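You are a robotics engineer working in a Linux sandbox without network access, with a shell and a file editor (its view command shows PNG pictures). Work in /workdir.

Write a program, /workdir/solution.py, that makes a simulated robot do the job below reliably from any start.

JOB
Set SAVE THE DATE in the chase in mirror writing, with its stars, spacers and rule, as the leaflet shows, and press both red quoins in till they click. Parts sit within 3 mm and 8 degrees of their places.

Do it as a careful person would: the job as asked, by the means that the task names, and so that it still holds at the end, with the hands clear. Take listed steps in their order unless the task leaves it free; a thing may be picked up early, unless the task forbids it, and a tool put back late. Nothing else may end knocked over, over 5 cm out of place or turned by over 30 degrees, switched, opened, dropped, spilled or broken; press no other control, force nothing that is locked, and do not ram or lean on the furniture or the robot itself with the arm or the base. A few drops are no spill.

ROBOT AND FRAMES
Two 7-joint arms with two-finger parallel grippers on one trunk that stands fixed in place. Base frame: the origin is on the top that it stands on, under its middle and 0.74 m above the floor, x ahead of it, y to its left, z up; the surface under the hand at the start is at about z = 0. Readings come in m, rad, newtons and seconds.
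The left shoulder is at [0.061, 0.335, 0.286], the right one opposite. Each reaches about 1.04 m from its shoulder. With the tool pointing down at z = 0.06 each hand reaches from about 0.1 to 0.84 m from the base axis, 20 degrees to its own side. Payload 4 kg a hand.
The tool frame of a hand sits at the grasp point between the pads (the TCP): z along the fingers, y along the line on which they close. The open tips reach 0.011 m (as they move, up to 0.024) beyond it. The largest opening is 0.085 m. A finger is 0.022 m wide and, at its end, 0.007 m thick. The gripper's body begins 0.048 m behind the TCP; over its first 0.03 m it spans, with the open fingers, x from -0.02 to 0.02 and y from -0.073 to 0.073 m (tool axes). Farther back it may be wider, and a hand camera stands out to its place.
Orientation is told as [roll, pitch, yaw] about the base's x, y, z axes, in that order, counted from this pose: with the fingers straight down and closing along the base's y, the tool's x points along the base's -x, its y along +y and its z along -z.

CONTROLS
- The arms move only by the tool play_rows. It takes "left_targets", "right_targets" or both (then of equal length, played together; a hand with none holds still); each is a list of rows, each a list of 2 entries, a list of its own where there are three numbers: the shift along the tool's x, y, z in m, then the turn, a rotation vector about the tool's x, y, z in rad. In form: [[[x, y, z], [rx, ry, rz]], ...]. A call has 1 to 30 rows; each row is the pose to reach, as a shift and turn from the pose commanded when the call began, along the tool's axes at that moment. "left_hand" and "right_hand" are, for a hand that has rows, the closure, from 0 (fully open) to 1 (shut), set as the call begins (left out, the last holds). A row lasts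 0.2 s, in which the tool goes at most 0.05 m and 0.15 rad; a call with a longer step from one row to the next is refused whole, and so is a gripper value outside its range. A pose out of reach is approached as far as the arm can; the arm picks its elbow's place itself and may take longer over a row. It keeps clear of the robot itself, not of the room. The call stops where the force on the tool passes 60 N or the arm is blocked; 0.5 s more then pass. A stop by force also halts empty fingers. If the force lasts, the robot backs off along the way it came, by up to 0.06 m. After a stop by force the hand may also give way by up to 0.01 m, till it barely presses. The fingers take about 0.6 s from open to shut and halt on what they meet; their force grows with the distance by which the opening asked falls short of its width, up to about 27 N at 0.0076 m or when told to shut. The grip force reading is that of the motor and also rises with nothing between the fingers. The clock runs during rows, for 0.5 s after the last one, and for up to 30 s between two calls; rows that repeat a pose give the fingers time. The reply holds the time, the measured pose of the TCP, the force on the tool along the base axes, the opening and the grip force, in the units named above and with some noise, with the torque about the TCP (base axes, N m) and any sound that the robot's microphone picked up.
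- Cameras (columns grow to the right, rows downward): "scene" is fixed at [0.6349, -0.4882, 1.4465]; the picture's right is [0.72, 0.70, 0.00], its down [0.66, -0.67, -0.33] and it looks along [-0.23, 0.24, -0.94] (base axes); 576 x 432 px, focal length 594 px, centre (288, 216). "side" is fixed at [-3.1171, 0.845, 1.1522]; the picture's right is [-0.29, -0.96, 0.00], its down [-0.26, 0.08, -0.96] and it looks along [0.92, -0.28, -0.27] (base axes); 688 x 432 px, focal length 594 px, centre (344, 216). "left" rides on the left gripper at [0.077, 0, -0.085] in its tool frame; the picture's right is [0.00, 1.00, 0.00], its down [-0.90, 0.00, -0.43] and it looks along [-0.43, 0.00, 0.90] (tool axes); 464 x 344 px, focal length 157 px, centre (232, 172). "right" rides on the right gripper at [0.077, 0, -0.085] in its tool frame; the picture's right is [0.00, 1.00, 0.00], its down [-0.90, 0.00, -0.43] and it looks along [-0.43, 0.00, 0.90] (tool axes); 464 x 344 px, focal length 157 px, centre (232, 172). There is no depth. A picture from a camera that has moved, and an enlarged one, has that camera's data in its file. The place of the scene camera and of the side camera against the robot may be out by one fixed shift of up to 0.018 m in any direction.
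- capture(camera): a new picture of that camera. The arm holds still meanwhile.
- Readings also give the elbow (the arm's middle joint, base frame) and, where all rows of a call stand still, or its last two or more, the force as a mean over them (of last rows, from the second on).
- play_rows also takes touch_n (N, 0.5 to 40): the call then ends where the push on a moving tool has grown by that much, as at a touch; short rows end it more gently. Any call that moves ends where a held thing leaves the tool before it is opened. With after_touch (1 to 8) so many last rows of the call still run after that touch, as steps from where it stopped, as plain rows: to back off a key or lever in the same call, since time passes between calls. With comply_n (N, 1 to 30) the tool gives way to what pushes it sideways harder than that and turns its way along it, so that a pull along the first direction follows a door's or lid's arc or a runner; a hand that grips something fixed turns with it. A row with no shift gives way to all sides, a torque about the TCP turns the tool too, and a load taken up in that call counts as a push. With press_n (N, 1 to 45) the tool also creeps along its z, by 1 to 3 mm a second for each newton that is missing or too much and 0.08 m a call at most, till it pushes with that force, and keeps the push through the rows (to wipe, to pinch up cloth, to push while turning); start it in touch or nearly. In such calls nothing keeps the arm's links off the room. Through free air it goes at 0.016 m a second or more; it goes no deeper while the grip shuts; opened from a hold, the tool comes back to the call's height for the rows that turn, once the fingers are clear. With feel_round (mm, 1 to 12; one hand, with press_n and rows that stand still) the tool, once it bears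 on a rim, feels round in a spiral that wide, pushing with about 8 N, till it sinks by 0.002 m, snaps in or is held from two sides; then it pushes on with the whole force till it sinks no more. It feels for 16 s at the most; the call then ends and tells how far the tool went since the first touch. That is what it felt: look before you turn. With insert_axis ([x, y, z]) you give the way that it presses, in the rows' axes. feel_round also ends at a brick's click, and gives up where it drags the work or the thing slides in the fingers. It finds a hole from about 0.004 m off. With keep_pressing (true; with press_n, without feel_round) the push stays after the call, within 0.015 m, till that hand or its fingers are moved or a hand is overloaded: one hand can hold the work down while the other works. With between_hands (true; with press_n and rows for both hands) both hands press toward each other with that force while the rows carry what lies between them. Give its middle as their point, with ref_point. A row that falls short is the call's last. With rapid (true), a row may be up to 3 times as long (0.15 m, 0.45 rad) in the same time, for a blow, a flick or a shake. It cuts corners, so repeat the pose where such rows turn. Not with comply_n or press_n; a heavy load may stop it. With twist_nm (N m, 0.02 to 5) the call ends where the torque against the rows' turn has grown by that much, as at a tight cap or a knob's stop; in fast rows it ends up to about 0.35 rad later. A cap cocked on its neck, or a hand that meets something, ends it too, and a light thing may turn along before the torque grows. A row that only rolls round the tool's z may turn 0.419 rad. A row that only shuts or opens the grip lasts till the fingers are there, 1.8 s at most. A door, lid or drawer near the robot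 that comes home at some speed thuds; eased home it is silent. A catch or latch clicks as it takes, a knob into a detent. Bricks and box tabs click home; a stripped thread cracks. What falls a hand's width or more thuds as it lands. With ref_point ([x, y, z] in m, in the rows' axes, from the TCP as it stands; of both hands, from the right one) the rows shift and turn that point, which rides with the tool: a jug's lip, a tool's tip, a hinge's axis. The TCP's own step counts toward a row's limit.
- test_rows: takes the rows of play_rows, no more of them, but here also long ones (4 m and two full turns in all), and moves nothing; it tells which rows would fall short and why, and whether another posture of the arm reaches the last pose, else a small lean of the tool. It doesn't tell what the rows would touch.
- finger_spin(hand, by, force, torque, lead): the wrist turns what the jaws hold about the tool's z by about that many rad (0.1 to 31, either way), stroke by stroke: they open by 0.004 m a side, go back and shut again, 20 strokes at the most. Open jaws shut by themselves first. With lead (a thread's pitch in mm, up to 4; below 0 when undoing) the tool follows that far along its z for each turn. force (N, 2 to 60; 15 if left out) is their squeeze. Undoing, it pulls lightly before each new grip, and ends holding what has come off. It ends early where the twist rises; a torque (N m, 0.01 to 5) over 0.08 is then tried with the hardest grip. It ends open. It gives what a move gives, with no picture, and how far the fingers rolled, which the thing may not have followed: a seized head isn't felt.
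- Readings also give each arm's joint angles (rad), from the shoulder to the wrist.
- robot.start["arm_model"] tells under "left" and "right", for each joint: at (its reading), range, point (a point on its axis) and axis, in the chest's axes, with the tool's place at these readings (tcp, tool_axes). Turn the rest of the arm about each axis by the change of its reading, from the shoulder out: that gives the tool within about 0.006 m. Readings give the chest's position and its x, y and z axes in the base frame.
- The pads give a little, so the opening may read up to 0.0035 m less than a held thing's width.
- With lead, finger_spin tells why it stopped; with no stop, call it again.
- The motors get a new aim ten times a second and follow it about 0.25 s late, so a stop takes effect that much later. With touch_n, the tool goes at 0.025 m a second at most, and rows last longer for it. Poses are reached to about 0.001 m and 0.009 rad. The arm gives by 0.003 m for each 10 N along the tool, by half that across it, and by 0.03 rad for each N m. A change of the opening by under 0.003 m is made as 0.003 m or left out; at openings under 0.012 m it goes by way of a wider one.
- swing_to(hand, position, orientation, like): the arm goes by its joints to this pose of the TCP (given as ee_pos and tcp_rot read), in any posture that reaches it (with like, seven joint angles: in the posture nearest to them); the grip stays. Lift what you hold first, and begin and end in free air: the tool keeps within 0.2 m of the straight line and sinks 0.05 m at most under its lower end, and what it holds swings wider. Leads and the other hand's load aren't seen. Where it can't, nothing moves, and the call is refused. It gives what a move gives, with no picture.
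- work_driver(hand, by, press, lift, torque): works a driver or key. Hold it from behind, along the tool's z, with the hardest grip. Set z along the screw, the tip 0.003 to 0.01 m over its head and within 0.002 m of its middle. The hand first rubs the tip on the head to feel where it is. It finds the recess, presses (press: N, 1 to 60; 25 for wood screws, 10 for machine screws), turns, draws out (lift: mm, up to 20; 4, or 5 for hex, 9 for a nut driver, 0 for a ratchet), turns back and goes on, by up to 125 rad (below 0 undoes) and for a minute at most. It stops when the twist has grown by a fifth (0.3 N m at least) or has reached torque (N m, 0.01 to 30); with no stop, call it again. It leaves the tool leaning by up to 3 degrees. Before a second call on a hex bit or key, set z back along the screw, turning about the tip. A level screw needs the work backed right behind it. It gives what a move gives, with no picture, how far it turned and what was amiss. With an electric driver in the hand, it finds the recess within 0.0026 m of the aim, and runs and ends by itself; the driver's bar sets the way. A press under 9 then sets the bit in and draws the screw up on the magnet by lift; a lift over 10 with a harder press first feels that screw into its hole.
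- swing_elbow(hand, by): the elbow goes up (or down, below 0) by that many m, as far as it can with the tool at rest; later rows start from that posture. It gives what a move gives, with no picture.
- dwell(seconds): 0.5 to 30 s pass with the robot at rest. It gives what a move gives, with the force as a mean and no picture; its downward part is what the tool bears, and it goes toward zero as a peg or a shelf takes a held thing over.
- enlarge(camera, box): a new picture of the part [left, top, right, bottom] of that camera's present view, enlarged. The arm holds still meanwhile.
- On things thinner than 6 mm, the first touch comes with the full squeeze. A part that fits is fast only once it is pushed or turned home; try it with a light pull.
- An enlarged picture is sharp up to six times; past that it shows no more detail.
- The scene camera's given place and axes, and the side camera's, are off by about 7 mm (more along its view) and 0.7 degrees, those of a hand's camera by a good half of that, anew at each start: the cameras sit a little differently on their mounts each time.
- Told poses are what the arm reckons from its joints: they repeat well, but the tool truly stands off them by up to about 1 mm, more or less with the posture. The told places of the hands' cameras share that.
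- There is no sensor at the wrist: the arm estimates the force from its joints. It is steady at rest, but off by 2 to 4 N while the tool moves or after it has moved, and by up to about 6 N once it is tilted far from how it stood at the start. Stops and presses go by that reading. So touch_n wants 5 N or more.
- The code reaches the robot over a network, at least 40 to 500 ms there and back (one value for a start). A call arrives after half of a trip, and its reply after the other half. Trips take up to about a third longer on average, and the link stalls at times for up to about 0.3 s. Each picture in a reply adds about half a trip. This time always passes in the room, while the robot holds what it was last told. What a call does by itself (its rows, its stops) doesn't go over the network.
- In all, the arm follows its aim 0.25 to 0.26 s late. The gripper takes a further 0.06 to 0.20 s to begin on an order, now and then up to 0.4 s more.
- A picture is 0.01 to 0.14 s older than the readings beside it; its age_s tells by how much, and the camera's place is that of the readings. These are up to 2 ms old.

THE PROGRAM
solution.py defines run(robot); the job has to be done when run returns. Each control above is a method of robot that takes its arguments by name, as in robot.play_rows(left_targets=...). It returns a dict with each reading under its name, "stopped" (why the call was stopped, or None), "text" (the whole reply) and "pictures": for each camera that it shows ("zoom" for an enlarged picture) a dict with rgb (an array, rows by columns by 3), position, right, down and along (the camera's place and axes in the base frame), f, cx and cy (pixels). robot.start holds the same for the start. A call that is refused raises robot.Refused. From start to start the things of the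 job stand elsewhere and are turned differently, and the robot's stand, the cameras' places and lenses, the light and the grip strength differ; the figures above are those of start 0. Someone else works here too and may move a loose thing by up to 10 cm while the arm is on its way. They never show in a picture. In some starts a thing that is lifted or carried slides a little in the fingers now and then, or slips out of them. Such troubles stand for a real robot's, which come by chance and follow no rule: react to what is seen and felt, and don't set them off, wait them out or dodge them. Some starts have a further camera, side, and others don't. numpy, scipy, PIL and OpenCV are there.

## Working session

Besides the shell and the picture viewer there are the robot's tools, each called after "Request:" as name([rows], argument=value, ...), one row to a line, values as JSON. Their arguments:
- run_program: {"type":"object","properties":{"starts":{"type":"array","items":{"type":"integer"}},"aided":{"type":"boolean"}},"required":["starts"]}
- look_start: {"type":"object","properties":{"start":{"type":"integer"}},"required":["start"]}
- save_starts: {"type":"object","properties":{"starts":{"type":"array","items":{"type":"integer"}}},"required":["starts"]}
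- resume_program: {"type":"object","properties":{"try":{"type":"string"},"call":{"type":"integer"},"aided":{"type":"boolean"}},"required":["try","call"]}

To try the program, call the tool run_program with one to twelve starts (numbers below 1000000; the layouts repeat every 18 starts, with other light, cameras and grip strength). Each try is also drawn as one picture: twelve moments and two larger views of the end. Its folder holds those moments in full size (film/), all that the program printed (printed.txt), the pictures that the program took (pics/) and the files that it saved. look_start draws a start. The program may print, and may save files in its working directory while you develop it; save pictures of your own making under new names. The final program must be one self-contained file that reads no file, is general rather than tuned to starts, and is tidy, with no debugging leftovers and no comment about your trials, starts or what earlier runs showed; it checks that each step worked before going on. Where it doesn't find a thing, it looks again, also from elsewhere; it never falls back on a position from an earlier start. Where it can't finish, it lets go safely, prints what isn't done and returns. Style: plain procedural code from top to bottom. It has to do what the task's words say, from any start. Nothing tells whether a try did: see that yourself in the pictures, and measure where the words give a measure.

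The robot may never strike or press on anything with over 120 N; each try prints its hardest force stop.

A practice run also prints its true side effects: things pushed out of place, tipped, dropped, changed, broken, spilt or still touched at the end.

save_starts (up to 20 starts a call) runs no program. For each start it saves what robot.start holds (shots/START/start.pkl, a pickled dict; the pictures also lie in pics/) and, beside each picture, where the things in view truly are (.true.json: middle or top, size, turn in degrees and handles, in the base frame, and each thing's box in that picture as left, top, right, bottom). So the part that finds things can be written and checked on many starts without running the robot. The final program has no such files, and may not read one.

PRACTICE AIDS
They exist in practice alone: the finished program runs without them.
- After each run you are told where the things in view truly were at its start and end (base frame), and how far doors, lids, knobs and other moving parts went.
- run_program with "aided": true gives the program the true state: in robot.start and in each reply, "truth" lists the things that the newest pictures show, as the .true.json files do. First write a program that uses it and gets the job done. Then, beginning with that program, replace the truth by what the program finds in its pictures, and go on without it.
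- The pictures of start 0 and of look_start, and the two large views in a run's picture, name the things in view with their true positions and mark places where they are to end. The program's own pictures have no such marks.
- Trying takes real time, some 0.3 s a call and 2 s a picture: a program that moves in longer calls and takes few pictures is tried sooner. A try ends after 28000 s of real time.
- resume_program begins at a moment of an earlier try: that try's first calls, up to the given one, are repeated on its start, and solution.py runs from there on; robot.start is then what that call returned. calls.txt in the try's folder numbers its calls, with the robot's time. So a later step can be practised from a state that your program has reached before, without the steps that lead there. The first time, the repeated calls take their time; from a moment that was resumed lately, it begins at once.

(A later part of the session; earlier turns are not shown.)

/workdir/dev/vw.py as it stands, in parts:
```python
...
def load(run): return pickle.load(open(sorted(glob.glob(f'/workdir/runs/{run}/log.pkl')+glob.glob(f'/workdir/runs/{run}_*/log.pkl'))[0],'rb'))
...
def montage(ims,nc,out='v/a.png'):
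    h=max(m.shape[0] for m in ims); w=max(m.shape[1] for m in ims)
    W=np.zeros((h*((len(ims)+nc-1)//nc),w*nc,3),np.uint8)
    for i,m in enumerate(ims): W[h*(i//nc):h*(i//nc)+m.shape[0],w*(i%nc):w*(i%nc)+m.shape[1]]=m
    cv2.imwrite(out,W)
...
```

Request:
run_program(starts=[0,9,12,13,14,15,16,17])

```text
start 0: the program ran to its end; ended at 193 s after 113 calls; force stops 1, the hardest at 60 N; side effects: none; picture: runs/015_start0/film.png
truly, at the start (base frame, m): type chase middle [0.281, -0.154, 0.009], turned -132.0 degrees; letter s block middle [0.435, -0.353, 0.017], turned -58.0 degrees; letter a block middle [0.087, 0.081, 0.017], turned -38.0 degrees; letter v block middle [0.222, 0.133, 0.017], turned -48.0 degrees; letter e block middle [0.181, 0.174, 0.017], turned -44.0 degrees; spacer block middle [0.348, -0.34, 0.015], turned -48.0 degrees; letter t block middle [0.466, -0.402, 0.017], turned -63.0 degrees; letter h block middle [0.498, -0.451, 0.017], turned -57.0 degrees; letter e block middle [0.522, -0.366, 0.017], turned -58.0 degrees; spacer block middle [0.175, 0.087, 0.015], turned -46.0 degrees; star block middle [0.093, 0.169, 0.017], turned -40.0 degrees; letter d block middle [0.459, -0.269, 0.017], turned -66.0 degrees; letter a block middle [0.134, 0.128, 0.017], turned -51.0 degrees; letter t block middle [0.442, -0.486, 0.017], turned -51.0 degrees; letter e block middle [0.169, -0.001, 0.017], turned -51.0 degrees; star block middle [0.404, -0.304, 0.017], turned -49.0 degrees
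truly, at the end (base frame, m): type chase middle [0.281, -0.154, 0.009], turned -132.0 degrees; letter s block middle [0.359, -0.314, 0.018], turned -87.0 degrees; letter a block middle [0.087, 0.081, 0.017], turned -38.0 degrees; letter v block middle [0.222, 0.133, 0.017], turned -48.0 degrees; letter e block middle [0.181, 0.174, 0.017], turned -44.0 degrees; spacer block middle [0.347, -0.34, 0.015], turned -44.0 degrees; letter t block middle [0.466, -0.402, 0.017], turned -63.0 degrees; letter h block middle [0.498, -0.451, 0.017], turned -57.0 degrees; letter e block middle [0.522, -0.366, 0.017], turned -58.0 degrees; spacer block middle [0.175, 0.087, 0.015], turned -46.0 degrees; star block middle [0.093, 0.169, 0.017], turned -40.0 degrees; letter d block middle [0.459, -0.269, 0.017], turned -66.0 degrees; letter a block middle [0.134, 0.128, 0.017], turned -51.0 degrees; letter t block middle [0.442, -0.486, 0.017], turned -51.0 degrees; letter e block middle [0.169, -0.001, 0.017], turned -51.0 degrees; star block middle [0.404, -0.304, 0.017], turned -50.0 degrees
! mishap at 77.5: stopped in row 7 (right hand): the held thing left the tool; the commanded pose is now the measured one
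Not done, or not checked: no S is to be found
Not done: the S at [0.082 0.042] in the chase
Not done: the A at [0.063 0.042] in the chase
Not done: the V at [0.04  0.042] in the chase
Not done: the E at [0.018 0.042] in the chase
Not done: the spacer at [0.    0.042] in the chase
Not done: the T at [-0.018  0.042] in the chase
Not done: the H at [-0.04   0.042] in the chase
Not done: the E at [-0.062  0.042] in the chase
Not done: the spacer at [ 0.082 -0.042] in the chase
Not done: the star at [ 0.062 -0.042] in the chase
Not done: the D at [ 0.041 -0.042] in the chase
Not done: the A at [ 0.019 -0.042] in the chase
Not done: the T at [-0.003 -0.042] in the chase
Not done: the E at [-0.023 -0.042] in the chase
Not done: the star at [-0.045 -0.042] in the chase
Not done: the spacer at [-0.064 -0.042] in the chase
Not done: the rule at [0. 0.] in the chase
Not done: the quoin at [-0.081  0.042] in the chase
Not done: the quoin at [-0.081 -0.042] in the chase
END real 214 pictures 40

start 9: the program ran to its end; ended at 513 s after 312 calls; force stops 0; side effects: none; picture: runs/015_start9/film.png
truly, at the start (base frame, m): type chase middle [0.273, -0.028, 0.009], turned 81.0 degrees; letter s block middle [0.267, -0.295, 0.017], turned -70.0 degrees; letter a block middle [0.319, 0.279, 0.017], turned -84.0 degrees; letter v block middle [0.449, 0.218, 0.017], turned -94.0 degrees; letter e block middle [0.451, 0.276, 0.017], turned -90.0 degrees; letter t block middle [0.288, -0.349, 0.017], turned -75.0 degrees; letter h block middle [0.308, -0.403, 0.017], turned -69.0 degrees; letter e block middle [0.349, -0.326, 0.017], turned -70.0 degrees; spacer block middle [0.383, 0.22, 0.015], turned -93.0 degrees; star block middle [0.386, 0.336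, 0.017], turned -87.0 degrees; letter d block middle [0.308, -0.217, 0.017], turned -78.0 degrees; letter a block middle [0.385, 0.278, 0.017], turned -97.0 degrees; letter t block middle [0.246, -0.427, 0.017], turned -63.0 degrees; letter e block middle [0.316, 0.163, 0.017], turned -98.0 degrees; star block middle [0.246, -0.241, 0.017], turned -61.0 degrees; spacer block middle [0.317, 0.221, 0.015], turned -97.0 degrees
truly, at the end (base frame, m): type chase middle [0.273, -0.028, 0.009], turned 81.0 degrees; letter s block middle [0.244, 0.06, 0.02], turned 81.0 degrees; letter a block middle [0.319, 0.14, 0.02], turned 178.0 degrees; letter v block middle [0.238, 0.018, 0.02], turned 81.0 degrees; letter e block middle [0.234, -0.003, 0.02], turned 81.0 degrees; spacer block middle [0.185, -0.264, 0.015], turned -60.0 degrees; letter t block middle [0.228, -0.039, 0.02], turned 81.0 degrees; letter h block middle [0.225, -0.061, 0.02], turned 81.0 degrees; letter e block middle [0.222, -0.084, 0.02], turned 81.0 degrees; spacer block middle [0.232, -0.021, 0.018], turned -99.0 degrees; star block middle [0.324, 0.027, 0.02], turned 81.0 degrees; letter d block middle [0.32, 0.006, 0.02], turned 81.0 degrees; letter a block middle [0.241, 0.041, 0.02], turned 81.0 degrees; letter t block middle [0.246, -0.427, 0.017], turned -63.0 degrees; letter e block middle [0.316, 0.167, 0.017], turned -86.0 degrees; star block middle [0.246, -0.241, 0.017], turned -61.0 degrees
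! mishap at 397.8: stopped in row 16 (left hand): the held thing left the tool; the commanded pose is now the measured one
! mishap at 402.8: the A is not where it was
Not done, or not checked: no A is to be found
Not done: the A at [ 0.019 -0.042] in the chase
Not done: the T at [-0.003 -0.042] in the chase
Not done: the E at [-0.023 -0.042] in the chase
Not done: the star at [-0.045 -0.042] in the chase
Not done: the spacer at [-0.064 -0.042] in the chase
Not done: the rule at [0. 0.] in the chase
Not done: the quoin at [-0.081  0.042] in the chase
Not done: the quoin at [-0.081 -0.042] in the chase
END real 570 pictures 90

start 12: the program ran to its end; ended at 670 s after 349 calls; force stops 0; side effects: none; picture: runs/015_start12/film.png
truly, at the start (base frame, m): type chase middle [0.328, 0.023, 0.009], turned -97.0 degrees; letter s block middle [0.275, -0.23, 0.017], turned -78.0 degrees; letter a block middle [0.216, 0.342, 0.017], turned -72.0 degrees; letter v block middle [0.356, 0.31, 0.017], turned -82.0 degrees; letter e block middle [0.345, 0.367, 0.017], turned -78.0 degrees; spacer block middle [0.198, -0.187, 0.015], turned -69.0 degrees; letter t block middle [0.287, -0.287, 0.017], turned -84.0 degrees; letter h block middle [0.299, -0.343, 0.017], turned -77.0 degrees; letter e block middle [0.352, -0.273, 0.017], turned -79.0 degrees; spacer block middle [0.291, 0.298, 0.015], turned -80.0 degrees; star block middle [0.27, 0.412, 0.017], turned -74.0 degrees; letter d block middle [0.327, -0.159, 0.017], turned -86.0 degrees; letter a block middle [0.28, 0.355, 0.017], turned -85.0 degrees; letter t block middle [0.235, -0.357, 0.017], turned -71.0 degrees; letter e block middle [0.238, 0.228, 0.017], turned -85.0 degrees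; star block middle [0.263, -0.173, 0.017], turned -69.0 degrees
truly, at the end (base frame, m): type chase middle [0.328, 0.023, 0.009], turned -97.0 degrees; letter s block middle [0.36, -0.063, 0.02], turned -97.0 degrees; letter a block middle [0.363, -0.044, 0.02], turned -97.0 degrees; letter v block middle [0.365, -0.021, 0.02], turned -97.0 degrees; letter e block middle [0.368, 0.0, 0.02], turned -97.0 degrees; spacer block middle [0.37, 0.018, 0.018], turned -97.0 degrees; letter t block middle [0.372, 0.036, 0.02], turned -97.0 degrees; letter h block middle [0.375, 0.058, 0.02], turned -97.0 degrees; letter e block middle [0.377, 0.08, 0.02], turned -97.0 degrees; spacer block middle [0.276, -0.053, 0.018], turned 83.0 degrees; star block middle [0.291, 0.072, 0.02], turned -97.0 degrees; letter d block middle [0.281, -0.012, 0.02], turned -97.0 degrees; letter a block middle [0.284, 0.009, 0.02], turned -97.0 degrees; letter t block middle [0.287, 0.031, 0.02], turned -97.0 degrees; letter e block middle [0.289, 0.051, 0.02], turned -97.0 degrees; star block middle [0.279, -0.034, 0.02], turned -97.0 degrees
! 621.4 heard: snap
! 656.1 heard: snap
END real 677 pictures 93

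start 13: the program ran to its end; ended at 876 s after 490 calls; force stops 0; side effects: none; picture: runs/015_start13/film.png
truly, at the start (base frame, m): type chase middle [0.319, -0.039, 0.009], turned -106.0 degrees; letter s block middle [0.336, -0.308, 0.017], turned -98.0 degrees; letter a block middle [0.235, 0.315, 0.017], turned -92.0 degrees; letter v block middle [0.356, 0.235, 0.017], turned -102.0 degrees; letter e block middle [0.365, 0.292, 0.017], turned -99.0 degrees; spacer block middle [0.279, -0.242, 0.015], turned -89.0 degrees; letter t block middle [0.327, -0.366, 0.017], turned -104.0 degrees; letter h block middle [0.319, -0.423, 0.017], turned -98.0 degrees; letter e block middle [0.393, -0.375, 0.017], turned -99.0 degrees; spacer block middle [0.291, 0.246, 0.015], turned -101.0 degrees; star block middle [0.31, 0.361, 0.017], turned -95.0 degrees; letter d block middle [0.409, -0.26, 0.017], turned -107.0 degrees; letter a block middle [0.3, 0.304, 0.017], turned -105.0 degrees; letter t block middle [0.254, -0.414, 0.017], turned -92.0 degrees; letter e block middle [0.216, 0.2, 0.017], turned -106.0 degrees; star block middle [0.344, -0.251, 0.017], turned -90.0 degrees
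truly, at the end (base frame, m): type chase middle [0.319, -0.039, 0.009], turned -106.0 degrees; letter s block middle [0.337, -0.129, 0.02], turned -106.0 degrees; letter a block middle [0.274, -0.045, 0.02], turned -106.0 degrees; letter v block middle [0.349, -0.088, 0.02], turned -106.0 degrees; letter e block middle [0.354, -0.067, 0.02], turned -106.0 degrees; spacer block middle [0.257, -0.106, 0.018], turned -106.0 degrees; letter t block middle [0.364, -0.033, 0.02], turned -106.0 degrees; letter h block middle [0.37, -0.011, 0.02], turned -106.0 degrees; letter e block middle [0.376, 0.01, 0.02], turned -106.0 degrees; spacer block middle [0.359, -0.05, 0.018], turned 74.0 degrees; star block middle [0.29, 0.016, 0.02], turned -106.0 degrees; letter d block middle [0.267, -0.066, 0.02], turned -106.0 degrees; letter a block middle [0.342, -0.11, 0.02], turned -106.0 degrees; letter t block middle [0.279, -0.024, 0.02], turned -106.0 degrees; letter e block middle [0.285, -0.005, 0.02], turned -106.0 degrees; star block middle [0.262, -0.087, 0.02], turned -106.0 degrees
! mishap at 473.2: stopped in row 5 (right hand): the held thing left the tool; the commanded pose is now the measured one
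! mishap at 478.7: the spacer is not where it was
! mishap at 483.4: the spacer is not where it was
! 574.3 heard: snap
! mishap at 593.1: something is in the way of the quoin
! mishap at 616.2: something is in the way of the quoin
! mishap at 642.4: something is in the way of the quoin
! mishap at 679.7: something is in the way of the quoin
! mishap at 715.5: something is in the way of the quoin
! mishap at 743.8: something is in the way of the quoin
! mishap at 770.0: something is in the way of the quoin
! mishap at 806.9: something is in the way of the quoin
! mishap at 831.6: something is in the way of the quoin
! mishap at 856.1: something is in the way of the quoin
Not done, or not checked: the quoin cannot be set
Not done: the quoin at [-0.081 -0.042] in the chase
END real 974 pictures 123

start 14: the program ran to its end; ended at 786 s after 377 calls; force stops 0; side effects: none; picture: runs/015_start14/film.png
truly, at the start (base frame, m): type chase middle [0.242, 0.181, 0.009], turned -5.0 degrees; letter s block middle [0.32, -0.111, 0.017], turned -104.0 degrees; letter a block middle [0.285, 0.487, 0.017], turned -94.0 degrees; letter v block middle [0.404, 0.404, 0.017], turned -104.0 degrees; letter e block middle [0.415, 0.461, 0.017], turned -100.0 degrees; spacer block middle [0.269, -0.039, 0.015], turned -95.0 degrees; letter t block middle [0.306, -0.167, 0.017], turned -110.0 degrees; letter h block middle [0.293, -0.223, 0.017], turned -103.0 degrees; letter e block middle [0.37, -0.183, 0.017], turned -105.0 degrees; spacer block middle [0.339, 0.417, 0.015], turned -102.0 degrees; star block middle [0.361, 0.531, 0.017], turned -96.0 degrees; letter d block middle [0.398, -0.07, 0.017], turned -112.0 degrees; letter a block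 middle [0.35, 0.474, 0.017], turned -107.0 degrees; letter t block middle [0.229, -0.208, 0.017], turned -97.0 degrees; letter e block middle [0.263, 0.373, 0.017], turned -107.0 degrees; star block middle [0.334, -0.054, 0.017], turned -95.0 degrees
truly, at the end (base frame, m): type chase middle [0.242, 0.181, 0.009], turned -5.0 degrees; letter s block middle [0.327, 0.216, 0.02], turned -5.0 degrees; letter a block middle [0.308, 0.217, 0.02], turned -5.0 degrees; letter v block middle [0.285, 0.219, 0.02], turned -5.0 degrees; letter e block middle [0.183, 0.229, 0.02], turned -5.0 degrees; spacer block middle [0.246, 0.223, 0.018], turned 175.0 degrees; letter t block middle [0.228, 0.225, 0.02], turned -5.0 degrees; letter h block middle [0.205, 0.227, 0.02], turned -5.0 degrees; letter e block middle [0.264, 0.222, 0.02], turned -5.0 degrees; spacer block middle [0.319, 0.132, 0.018], turned 175.0 degrees; star block middle [0.193, 0.143, 0.02], turned -5.0 degrees; letter d block middle [0.278, 0.136, 0.02], turned -5.0 degrees; letter a block middle [0.256, 0.138, 0.02], turned -5.0 degrees; letter t block middle [0.235, 0.14, 0.02], turned -5.0 degrees; letter e block middle [0.215, 0.142, 0.02], turned -5.0 degrees; star block middle [0.3, 0.134, 0.02], turned -5.0 degrees
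! mishap at 88.8: the S is not where it was
! mishap at 197.9: the E is not where it was
! 699.7 heard: snap
! 767.6 heard: snap
END real 773 pictures 100

start 15: the program ran to its end; ended at 731 s after 435 calls; force stops 1, the hardest at 65 N; side effects: none; picture: runs/015_start15/film.png
truly, at the start (base frame, m): type chase middle [0.216, 0.05, 0.009], turned -20.0 degrees; letter s block middle [0.36, -0.214, 0.017], turned -91.0 degrees; letter a block middle [0.26, 0.383, 0.017], turned -64.0 degrees; letter v block middle [0.403, 0.37, 0.017], turned -74.0 degrees; letter e block middle [0.385, 0.425, 0.017], turned -70.0 degrees; spacer block middle [0.296, -0.155, 0.015], turned -82.0 degrees; letter t block middle [0.359, -0.272, 0.017], turned -97.0 degrees; letter h block middle [0.358, -0.33, 0.017], turned -91.0 degrees; letter e block middle [0.425, -0.274, 0.017], turned -92.0 degrees; spacer block middle [0.341, 0.349, 0.015], turned -73.0 degrees; star block middle [0.304, 0.459, 0.017], turned -67.0 degrees; letter d block middle [0.428, -0.158, 0.017], turned -100.0 degrees; letter a block middle [0.322, 0.404, 0.017], turned -77.0 degrees; letter t block middle [0.292, -0.329, 0.017], turned -85.0 degrees; letter e block middle [0.297, 0.273, 0.017], turned -78.0 degrees; star block middle [0.362, -0.156, 0.017], turned -83.0 degrees
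truly, at the end (base frame, m): type chase middle [0.216, 0.05, 0.009], turned -20.0 degrees; letter s block middle [0.307, 0.062, 0.02], turned -20.0 degrees; letter a block middle [0.219, 0.004, 0.02], turned -20.0 degrees; letter v block middle [0.267, 0.076, 0.02], turned -20.0 degrees; letter e block middle [0.247, 0.084, 0.02], turned -20.0 degrees; spacer block middle [0.278, -0.017, 0.018], turned 160.0 degrees; letter t block middle [0.213, 0.096, 0.02], turned -20.0 degrees; letter h block middle [0.192, 0.103, 0.02], turned -20.0 degrees; letter e block middle [0.172, 0.111, 0.02], turned -20.0 degrees; spacer block middle [0.231, 0.09, 0.018], turned -20.0 degrees; star block middle [0.16, 0.026, 0.02], turned -20.0 degrees; letter d block middle [0.24, -0.003, 0.02], turned -20.0 degrees; letter a block middle [0.289, 0.068, 0.02], turned -20.0 degrees; letter t block middle [0.199, 0.012, 0.02], turned -20.0 degrees; letter e block middle [0.179, 0.018, 0.02], turned -20.0 degrees; star block middle [0.26, -0.01, 0.02], turned -20.0 degrees
! mishap at 77.5: the S is not where it was
! mishap at 505.0: stopped in row 4 (left hand): the held thing left the tool; the commanded pose is now the measured one
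! mishap at 508.9: the rule is not where it was
! mishap at 534.9: the rule is not where it was
! mishap at 539.2: the rule is not where it was
! mishap at 560.7: the rule is not where it was
! mishap at 588.8: the rule is not where it was
Not done, or not checked: no rule is to be found
Not done: the rule at [0. 0.] in the chase
Not done: the quoin at [-0.081  0.042] in the chase
Not done: the quoin at [-0.081 -0.042] in the chase
END real 753 pictures 132

start 16: the program ran to its end; ended at 594 s after 357 calls; force stops 0; side effects: none; picture: runs/015_start16/film.png
truly, at the start (base frame, m): type chase middle [0.294, -0.024, 0.009], turned -1.0 degrees; letter s block middle [0.304, -0.306, 0.017], turned -72.0 degrees; letter a block middle [0.275, 0.308, 0.017], turned -86.0 degrees; letter v block middle [0.404, 0.244, 0.017], turned -95.0 degrees; letter e block middle [0.407, 0.301, 0.017], turned -92.0 degrees; spacer block middle [0.223, -0.271, 0.015], turned -63.0 degrees; letter t block middle [0.322, -0.361, 0.017], turned -78.0 degrees; letter h block middle [0.34, -0.416, 0.017], turned -71.0 degrees; letter e block middle [0.385, -0.34, 0.017], turned -73.0 degrees; spacer block middle [0.338, 0.247, 0.015], turned -94.0 degrees; star block middle [0.344, 0.363, 0.017], turned -88.0 degrees; letter d block middle [0.348, -0.23, 0.017], turned -80.0 degrees; letter a block middle [0.341, 0.305, 0.017], turned -99.0 degrees; letter t block middle [0.277, -0.436, 0.017], turned -65.0 degrees; letter e block middle [0.269, 0.192, 0.017], turned -99.0 degrees; star block middle [0.285, -0.251, 0.017], turned -63.0 degrees
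truly, at the end (base frame, m): type chase middle [0.294, -0.024, 0.009], turned -1.0 degrees; letter s block middle [0.376, 0.017, 0.02], turned -1.0 degrees; letter a block middle [0.312, -0.067, 0.02], turned -1.0 degrees; letter v block middle [0.334, 0.018, 0.02], turned -1.0 degrees; letter e block middle [0.313, 0.018, 0.02], turned -1.0 degrees; spacer block middle [0.229, -0.065, 0.018], turned -1.0 degrees; letter t block middle [0.276, 0.018, 0.02], turned -1.0 degrees; letter h block middle [0.254, 0.019, 0.02], turned -1.0 degrees; letter e block middle [0.232, 0.019, 0.02], turned 0.0 degrees; spacer block middle [0.295, 0.018, 0.018], turned -1.0 degrees; star block middle [0.356, -0.067, 0.02], turned -1.0 degrees; letter d block middle [0.334, -0.066, 0.02], turned -1.0 degrees; letter a block middle [0.357, 0.017, 0.02], turned -1.0 degrees; letter t block middle [0.29, -0.066, 0.02], turned -1.0 degrees; letter e block middle [0.27, -0.066, 0.02], turned -1.0 degrees; star block middle [0.249, -0.065, 0.02], turned -1.0 degrees
! 539.5 heard: snap
! 583.3 heard: snap
END real 643 pictures 93

start 17: the program ran to its end; ended at 554 s after 353 calls; force stops 0; side effects: none; picture: runs/015_start17/film.png
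truly, at the start (base frame, m): type chase middle [0.361, -0.03, 0.009], turned -101.0 degrees; letter s block middle [0.351, -0.308, 0.017], turned -102.0 degrees; letter a block middle [0.239, 0.301, 0.017], turned -85.0 degrees; letter v block middle [0.368, 0.238, 0.017], turned -95.0 degrees; letter e block middle [0.371, 0.296, 0.017], turned -91.0 degrees; spacer block middle [0.297, -0.238, 0.015], turned -92.0 degrees; letter t block middle [0.339, -0.365, 0.017], turned -108.0 degrees; letter h block middle [0.327, -0.422, 0.017], turned -101.0 degrees; letter e block middle [0.404, -0.378, 0.017], turned -102.0 degrees; spacer block middle [0.302, 0.241, 0.015], turned -94.0 degrees; star block middle [0.307, 0.356, 0.017], turned -88.0 degrees; letter d block middle [0.427, -0.265, 0.017], turned -110.0 degrees; letter a block middle [0.305, 0.299, 0.017], turned -98.0 degrees; letter t block middle [0.263, -0.409, 0.017], turned -95.0 degrees; letter e block middle [0.234, 0.185, 0.017], turned -99.0 degrees; star block middle [0.362, -0.252, 0.017], turned -93.0 degrees
truly, at the end (base frame, m): type chase middle [0.361, -0.03, 0.009], turned -101.0 degrees; letter s block middle [0.386, -0.118, 0.02], turned -101.0 degrees; letter a block middle [0.316, -0.04, 0.02], turned -101.0 degrees; letter v block middle [0.394, -0.077, 0.02], turned -101.0 degrees; letter e block middle [0.399, -0.056, 0.02], turned -101.0 degrees; spacer block middle [0.303, -0.102, 0.018], turned -101.0 degrees; letter t block middle [0.406, -0.02, 0.02], turned -101.0 degrees; letter h block middle [0.41, 0.001, 0.02], turned -101.0 degrees; letter e block middle [0.414, 0.023, 0.02], turned -101.0 degrees; spacer block middle [0.402, -0.039, 0.018], turned -101.0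 degrees; star block middle [0.328, 0.022, 0.02], turned 79.0 degrees; letter d block middle [0.312, -0.062, 0.02], turned -101.0 degrees; letter a block middle [0.39, -0.1, 0.02], turned -101.0 degrees; letter t block middle [0.32, -0.019, 0.02], turned -101.0 degrees; letter e block middle [0.324, 0.001, 0.02], turned -101.0 degrees; star block middle [0.308, -0.083, 0.02], turned -101.0 degrees
! mishap at 390.4: stopped in row 4 (left hand): the held thing left the tool; the commanded pose is now the measured one
! 502.7 heard: snap
! 541.1 heard: snap
END real 624 pictures 97
```

```bash
cd /workdir && for s in 0 15; do grep -B3 -A3 'force on the tool pass\|stopped in row.*force\|blocked' runs/015_start$s/log.txt | cut -c1-230 | head -24; echo ==; done; grep -h -A1 '^  short' runs/015*/log.txt | cut -c1-200 | head; grep -A14 -m1 '^! mishap at 473' runs/015_start13/log.txt | cut -c1-150;  grep -B12 -m1 'in the way of the quoin' runs/015_start13/log.txt | cut -c1-150; python3 - <<'E'
import sys; sys.path.insert(0,'dev')
from vw import *
ims=[]
for s,after in ((0,0),(9,0),(13,0),(15,80)):
    L=load(f'015_start{s}')
    i=[k for k,e in enumerate(L) if e['tag']=='scan' and k>after][0]
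    for k in (i,i+1,i+2): 
        m=np.ascontiguousarray(cv2.imdecode(L[k]['jpg'],1)[...,::-1]); cv2.putText(m,f"{s}: {k} {L[k]['tag']}",(3,14),0,0.5,(0,255,0),1); ims.append(m)
montage(ims,3)
E
```

```text
   travel right [-0.045  0.099  0.21 ] sag 0.007 q [1.499, 0.452, -0.449, 1.656, 0.218, 1.087, -0.199]
    [pic 37 scan]
  176.4 stops so far: 1, the hardest at 60 N
  176.4 stopped (left hand): the force on the tool passed its limit at 60 N (the readings are from after the stop); the commanded pose is now the measured one
  178.6 stops so far: 1, the hardest at 60 N
  180.8 stops so far: 1, the hardest at 60 N
  183.8 stops so far: 1, the hardest at 60 N
--
  187.9 stops so far: 1, the hardest at 60 N
  189.2 the left wrist leant on something, up to 43 N
  189.2 stops so far: 2, the hardest at 60 N
  189.2 stopped in row 4 (left hand): the arm was blocked (hand on something outside); the commanded pose is now the measured one
  short [0.269 0.598 0.32 ] at [0.175 0.489 0.244] 0.163 0.130 q [-0.211, -0.136, 0.621, 2.19, 0.103, 1.194, 1.808] F [1.8, 0.5, -0.7]
  190.2 stops so far: 2, the hardest at 60 N
  191.1 the left wrist leant on something, up to 55 N
  191.1 hardest press of base, trunk or arm so far: 54 N
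  191.1 stops so far: 3, the hardest at 60 N
  191.1 stopped in row 2 (left hand): the arm was blocked (hand on something outside); the commanded pose is now the measured one
  short [0.259 0.606 0.32 ] at [0.173 0.486 0.245] 0.165 0.158 q [-0.213, -0.12, 0.632, 2.18, 0.089, 1.216, 1.834] F [1.8, 0.9, 0.5]
  192.1 hardest press of base, trunk or arm so far: 54 N
  192.1 stops so far: 3, the hardest at 60 N
  193.0 the left wrist leant on something, up to 58 N
  193.0 hardest press of base, trunk or arm so far: 57 N
  193.0 stops so far: 4, the hardest at 60 N
==
   travel right [ 0.206 -0.467  0.21 ] sag 0.000 q [-0.606, -0.138, 0.141, 2.33, 0.019, 0.949, 1.923]
    [pic 128 scan]
  704.8 stops so far: 1, the hardest at 65 N
  704.8 stopped in row 5 (right hand): the force on the tool passed its limit at 65 N (the readings are from after the stop); the commanded pose is now the measured one
  short [ 0.307 -0.564  0.32 ] at [ 0.247 -0.495  0.268] 0.105 0.047 q [-0.552, -0.084, 0.115, 2.072, 0.054, 1.169, 1.815] F [-0.2, 0.3, 0.6]
  707.0 stops so far: 1, the hardest at 65 N
  710.8 stops so far: 1, the hardest at 65 N
==
  short [ 0.267 -0.237  0.083] at [ 0.342 -0.287  0.083] 0.090 0.537 q [0.323, 0.393, 0.096, 2.307, 0.122, 0.485, 1.03] F [0.9, 0.3, 0.5]
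! mishap at 77.5: stopped in row 7 (right hand): the held thing left the tool; the commanded pose is now the measured one
--
  short [-0.038 -0.004  0.32 ] at [-0.016 -0.08   0.256] 0.101 0.003 q [1.14, -0.042, -0.681, 2.066, -0.03, 1.105, 1.086] F [1.7, -1.4, -0.9]
   travel right [0.077 0.097 0.21 ] sag 0.003 q [1.281, 0.403, -0.351, 1.714, 0.157, 1.054, -0.15]
--
  short [0.269 0.598 0.32 ] at [0.175 0.489 0.244] 0.163 0.130 q [-0.211, -0.136, 0.621, 2.19, 0.103, 1.194, 1.808] F [1.8, 0.5, -0.7]
  190.2 stops so far: 2, the hardest at 60 N
--
  short [0.259 0.606 0.32 ] at [0.173 0.486 0.245] 0.165 0.158 q [-0.213, -0.12, 0.632, 2.18, 0.089, 1.216, 1.834] F [1.8, 0.9, 0.5]
! mishap at 473.2: stopped in row 5 (right hand): the held thing left the tool; the commanded pose is now the measured one
   travel right [0.243 0.074 0.21 ] sag -0.000 q [1.112, 0.412, -0.045, 1.665, 0.021, 1.065, -0.016]
    [pic 76 scan]
spacer: right cost -4.00 lean 0.00 turn 0.0 relay False clock 475.0
   travel right [0.396 0.033 0.082] sag 0.004 q [1.016, 0.703, 0.311, 1.656, -0.274, 0.822, -0.843]
    [pic 77 sight]
! mishap at 478.7: the spacer is not where it was
   travel right [0.338 0.056 0.21 ] sag 0.003 q [1.201, 0.489, 0.389, 1.564, -0.199, 1.124, -1.145]
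    [pic 78 scan]
spacer: right cost -4.00 lean 0.00 turn 0.0 relay False clock 480.8
   travel right [0.291 0.047 0.082] sag 0.004 q [1.222, 0.616, 0.293, 1.841, -0.251, 0.724, -1.063]
    [pic 79 sight]
! mishap at 483.4: the spacer is not where it was
   travel right [0.228 0.058 0.21 ] sag 0.002 q [1.403, 0.37, 0.339, 1.744, -0.14, 1.049, -1.192]
    [pic 80 scan]
    [pic 92 check]
  check quoin [[-0.2, 0.4, 0.0], [0.0, 0.0, -1.7]] support 1.00
quoin: left cost 2.74 lean 0.15 turn 3.1 relay False clock 577.0
   travel left [ 0.263 -0.349  0.083] sag 0.004 q [1.159, 1.084, -0.26, 0.815, 0.183, 1.121, 0.379]
    [pic 93 sight]
  seen quoin off [-0.7 -0.5  0. ] turn 0.2
  gripped 0.0252 err [[-0.1, 0.4, -0.5], [-5.0, -2.0, 0.1]]
   travel left [0.302 0.058 0.084] sag 0.008 q [0.405, 0.506, -0.436, 2.154, 0.178, 0.463, 0.897]
    [pic 94 fitted]
  chase off [-0.24  0.18] turn -0.08
    [pic 95 locate_held]
  held [[0.0, 0.3, -0.7], [-0.0, 0.0, -4.8]] support 0.94 in tool y 0.66
! mishap at 593.1: something is in the way of the quoin
```

View /workdir/v/a.png

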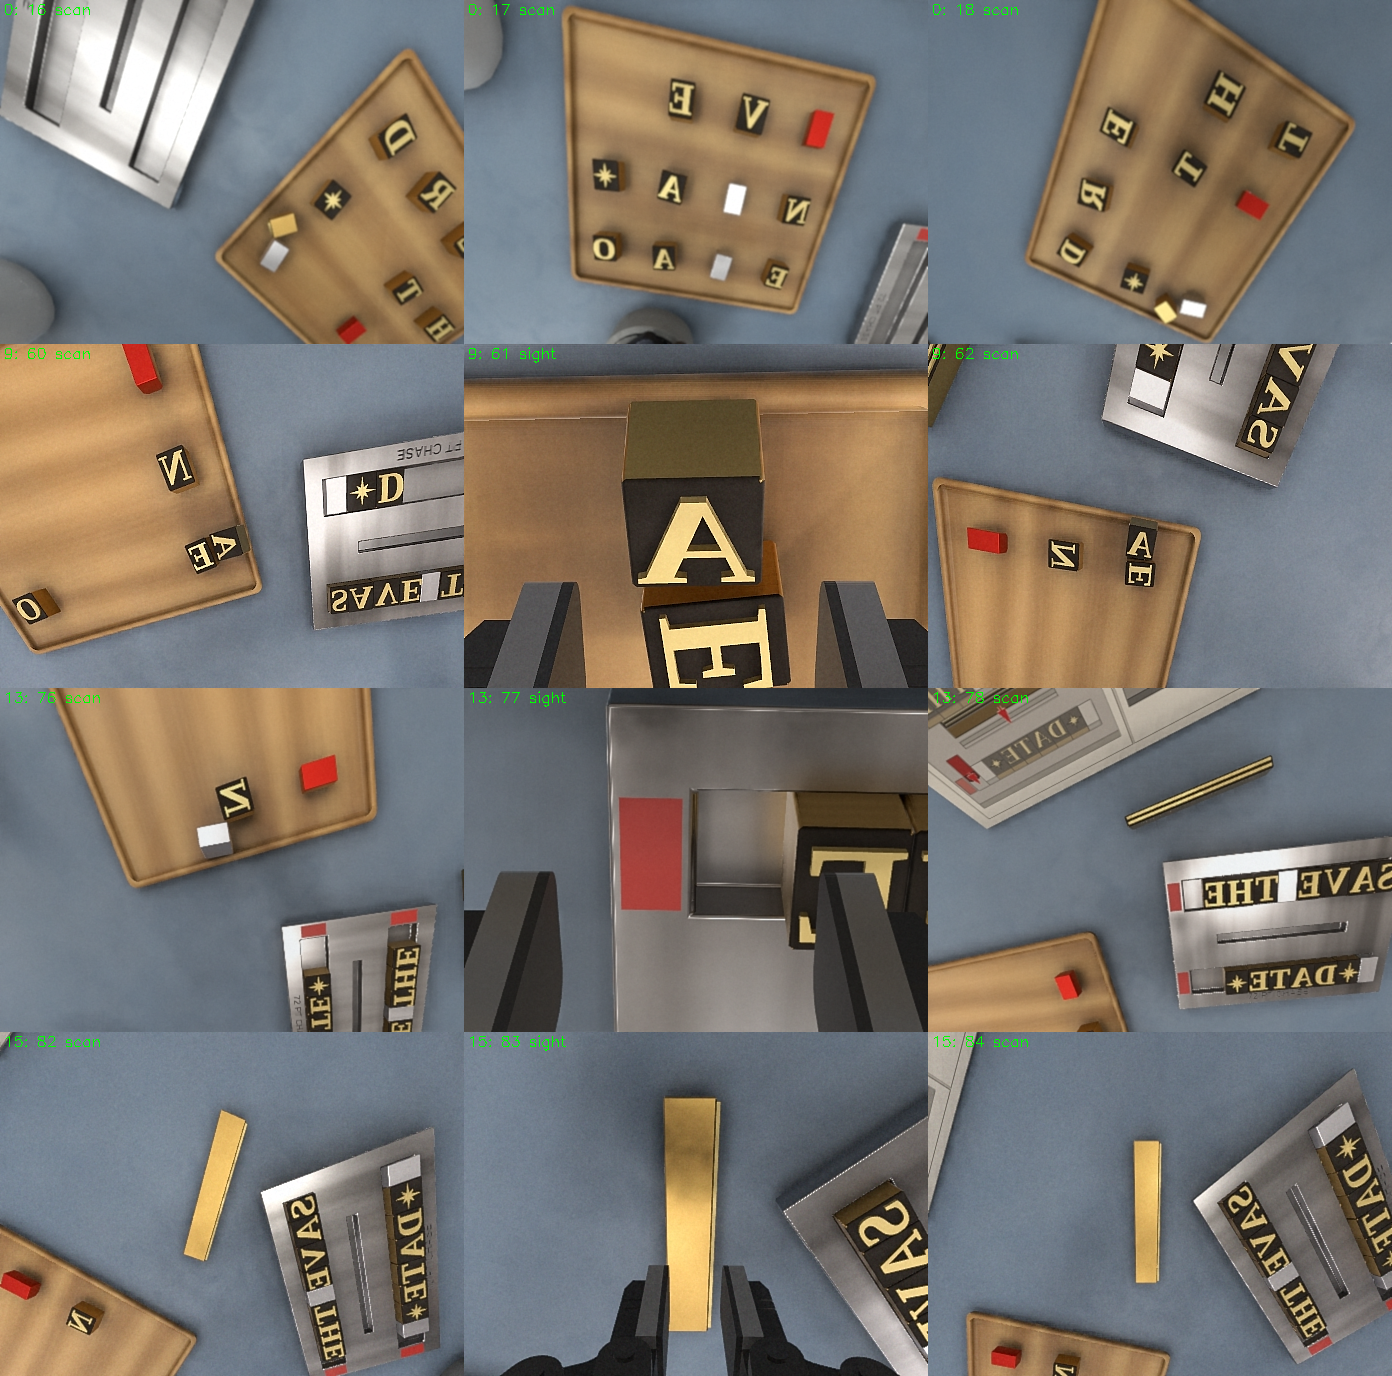

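```bash
cd /workdir && sed -n '/pic 80 scan/,/^rule/p' runs/015_start13/log.txt | cut -c1-150; python3 dev/vw.py 015_start13 '81|83|84|94|95|98' 3 1.0
```

```text
    [pic 80 scan]
spacer: left cost 0.67 lean 0.00 turn 3.1 relay False clock 485.6
   travel left [0.253 0.169 0.082] sag 0.000 q [0.679, 0.328, -0.014, 2.442, 0.005, 0.367, -2.005]
    [pic 81 sight]
  seen spacer off [ 2.5 -0.1 -0. ] turn 0.3
  gripped 0.0256 err [[-0.2, 1.4, 0.3], [0.0, -2.0, 6.9]]
   travel left [0.299 0.043 0.082] sag 0.042 q [0.284, 0.689, -0.862, 2.04, 0.763, 0.771, 0.229]
    [pic 82 fitted]
  chase off [ 0.4  -0.27] turn 0.09
    [pic 83 locate_held]
  held [[0.0, 0.0, -3.7], [0.0, -0.0, -3.9]] support 0.51 in tool y 0.90
  mouth [[-0.1, -0.0, 0.0], [-3.0, 0.0, -3.2]]
  down False [[-0.1, 0.5, -3.6], [4.0, -6.0, -3.2]] F [-1.2, -0.8, 2.4]
  slid False [[0.5, 0.4, -3.6], [4.0, -4.0, -3.2]] F [-0.1, 0.5, -0.2]
    [pic 84 check]
  check spacer [[0.3, 0.5, 0.0], [0.0, 0.0, 5.2]] support 0.49
rule: left cost 0.08 lean 0.00 turn 3.1 relay False clock 527.6
```

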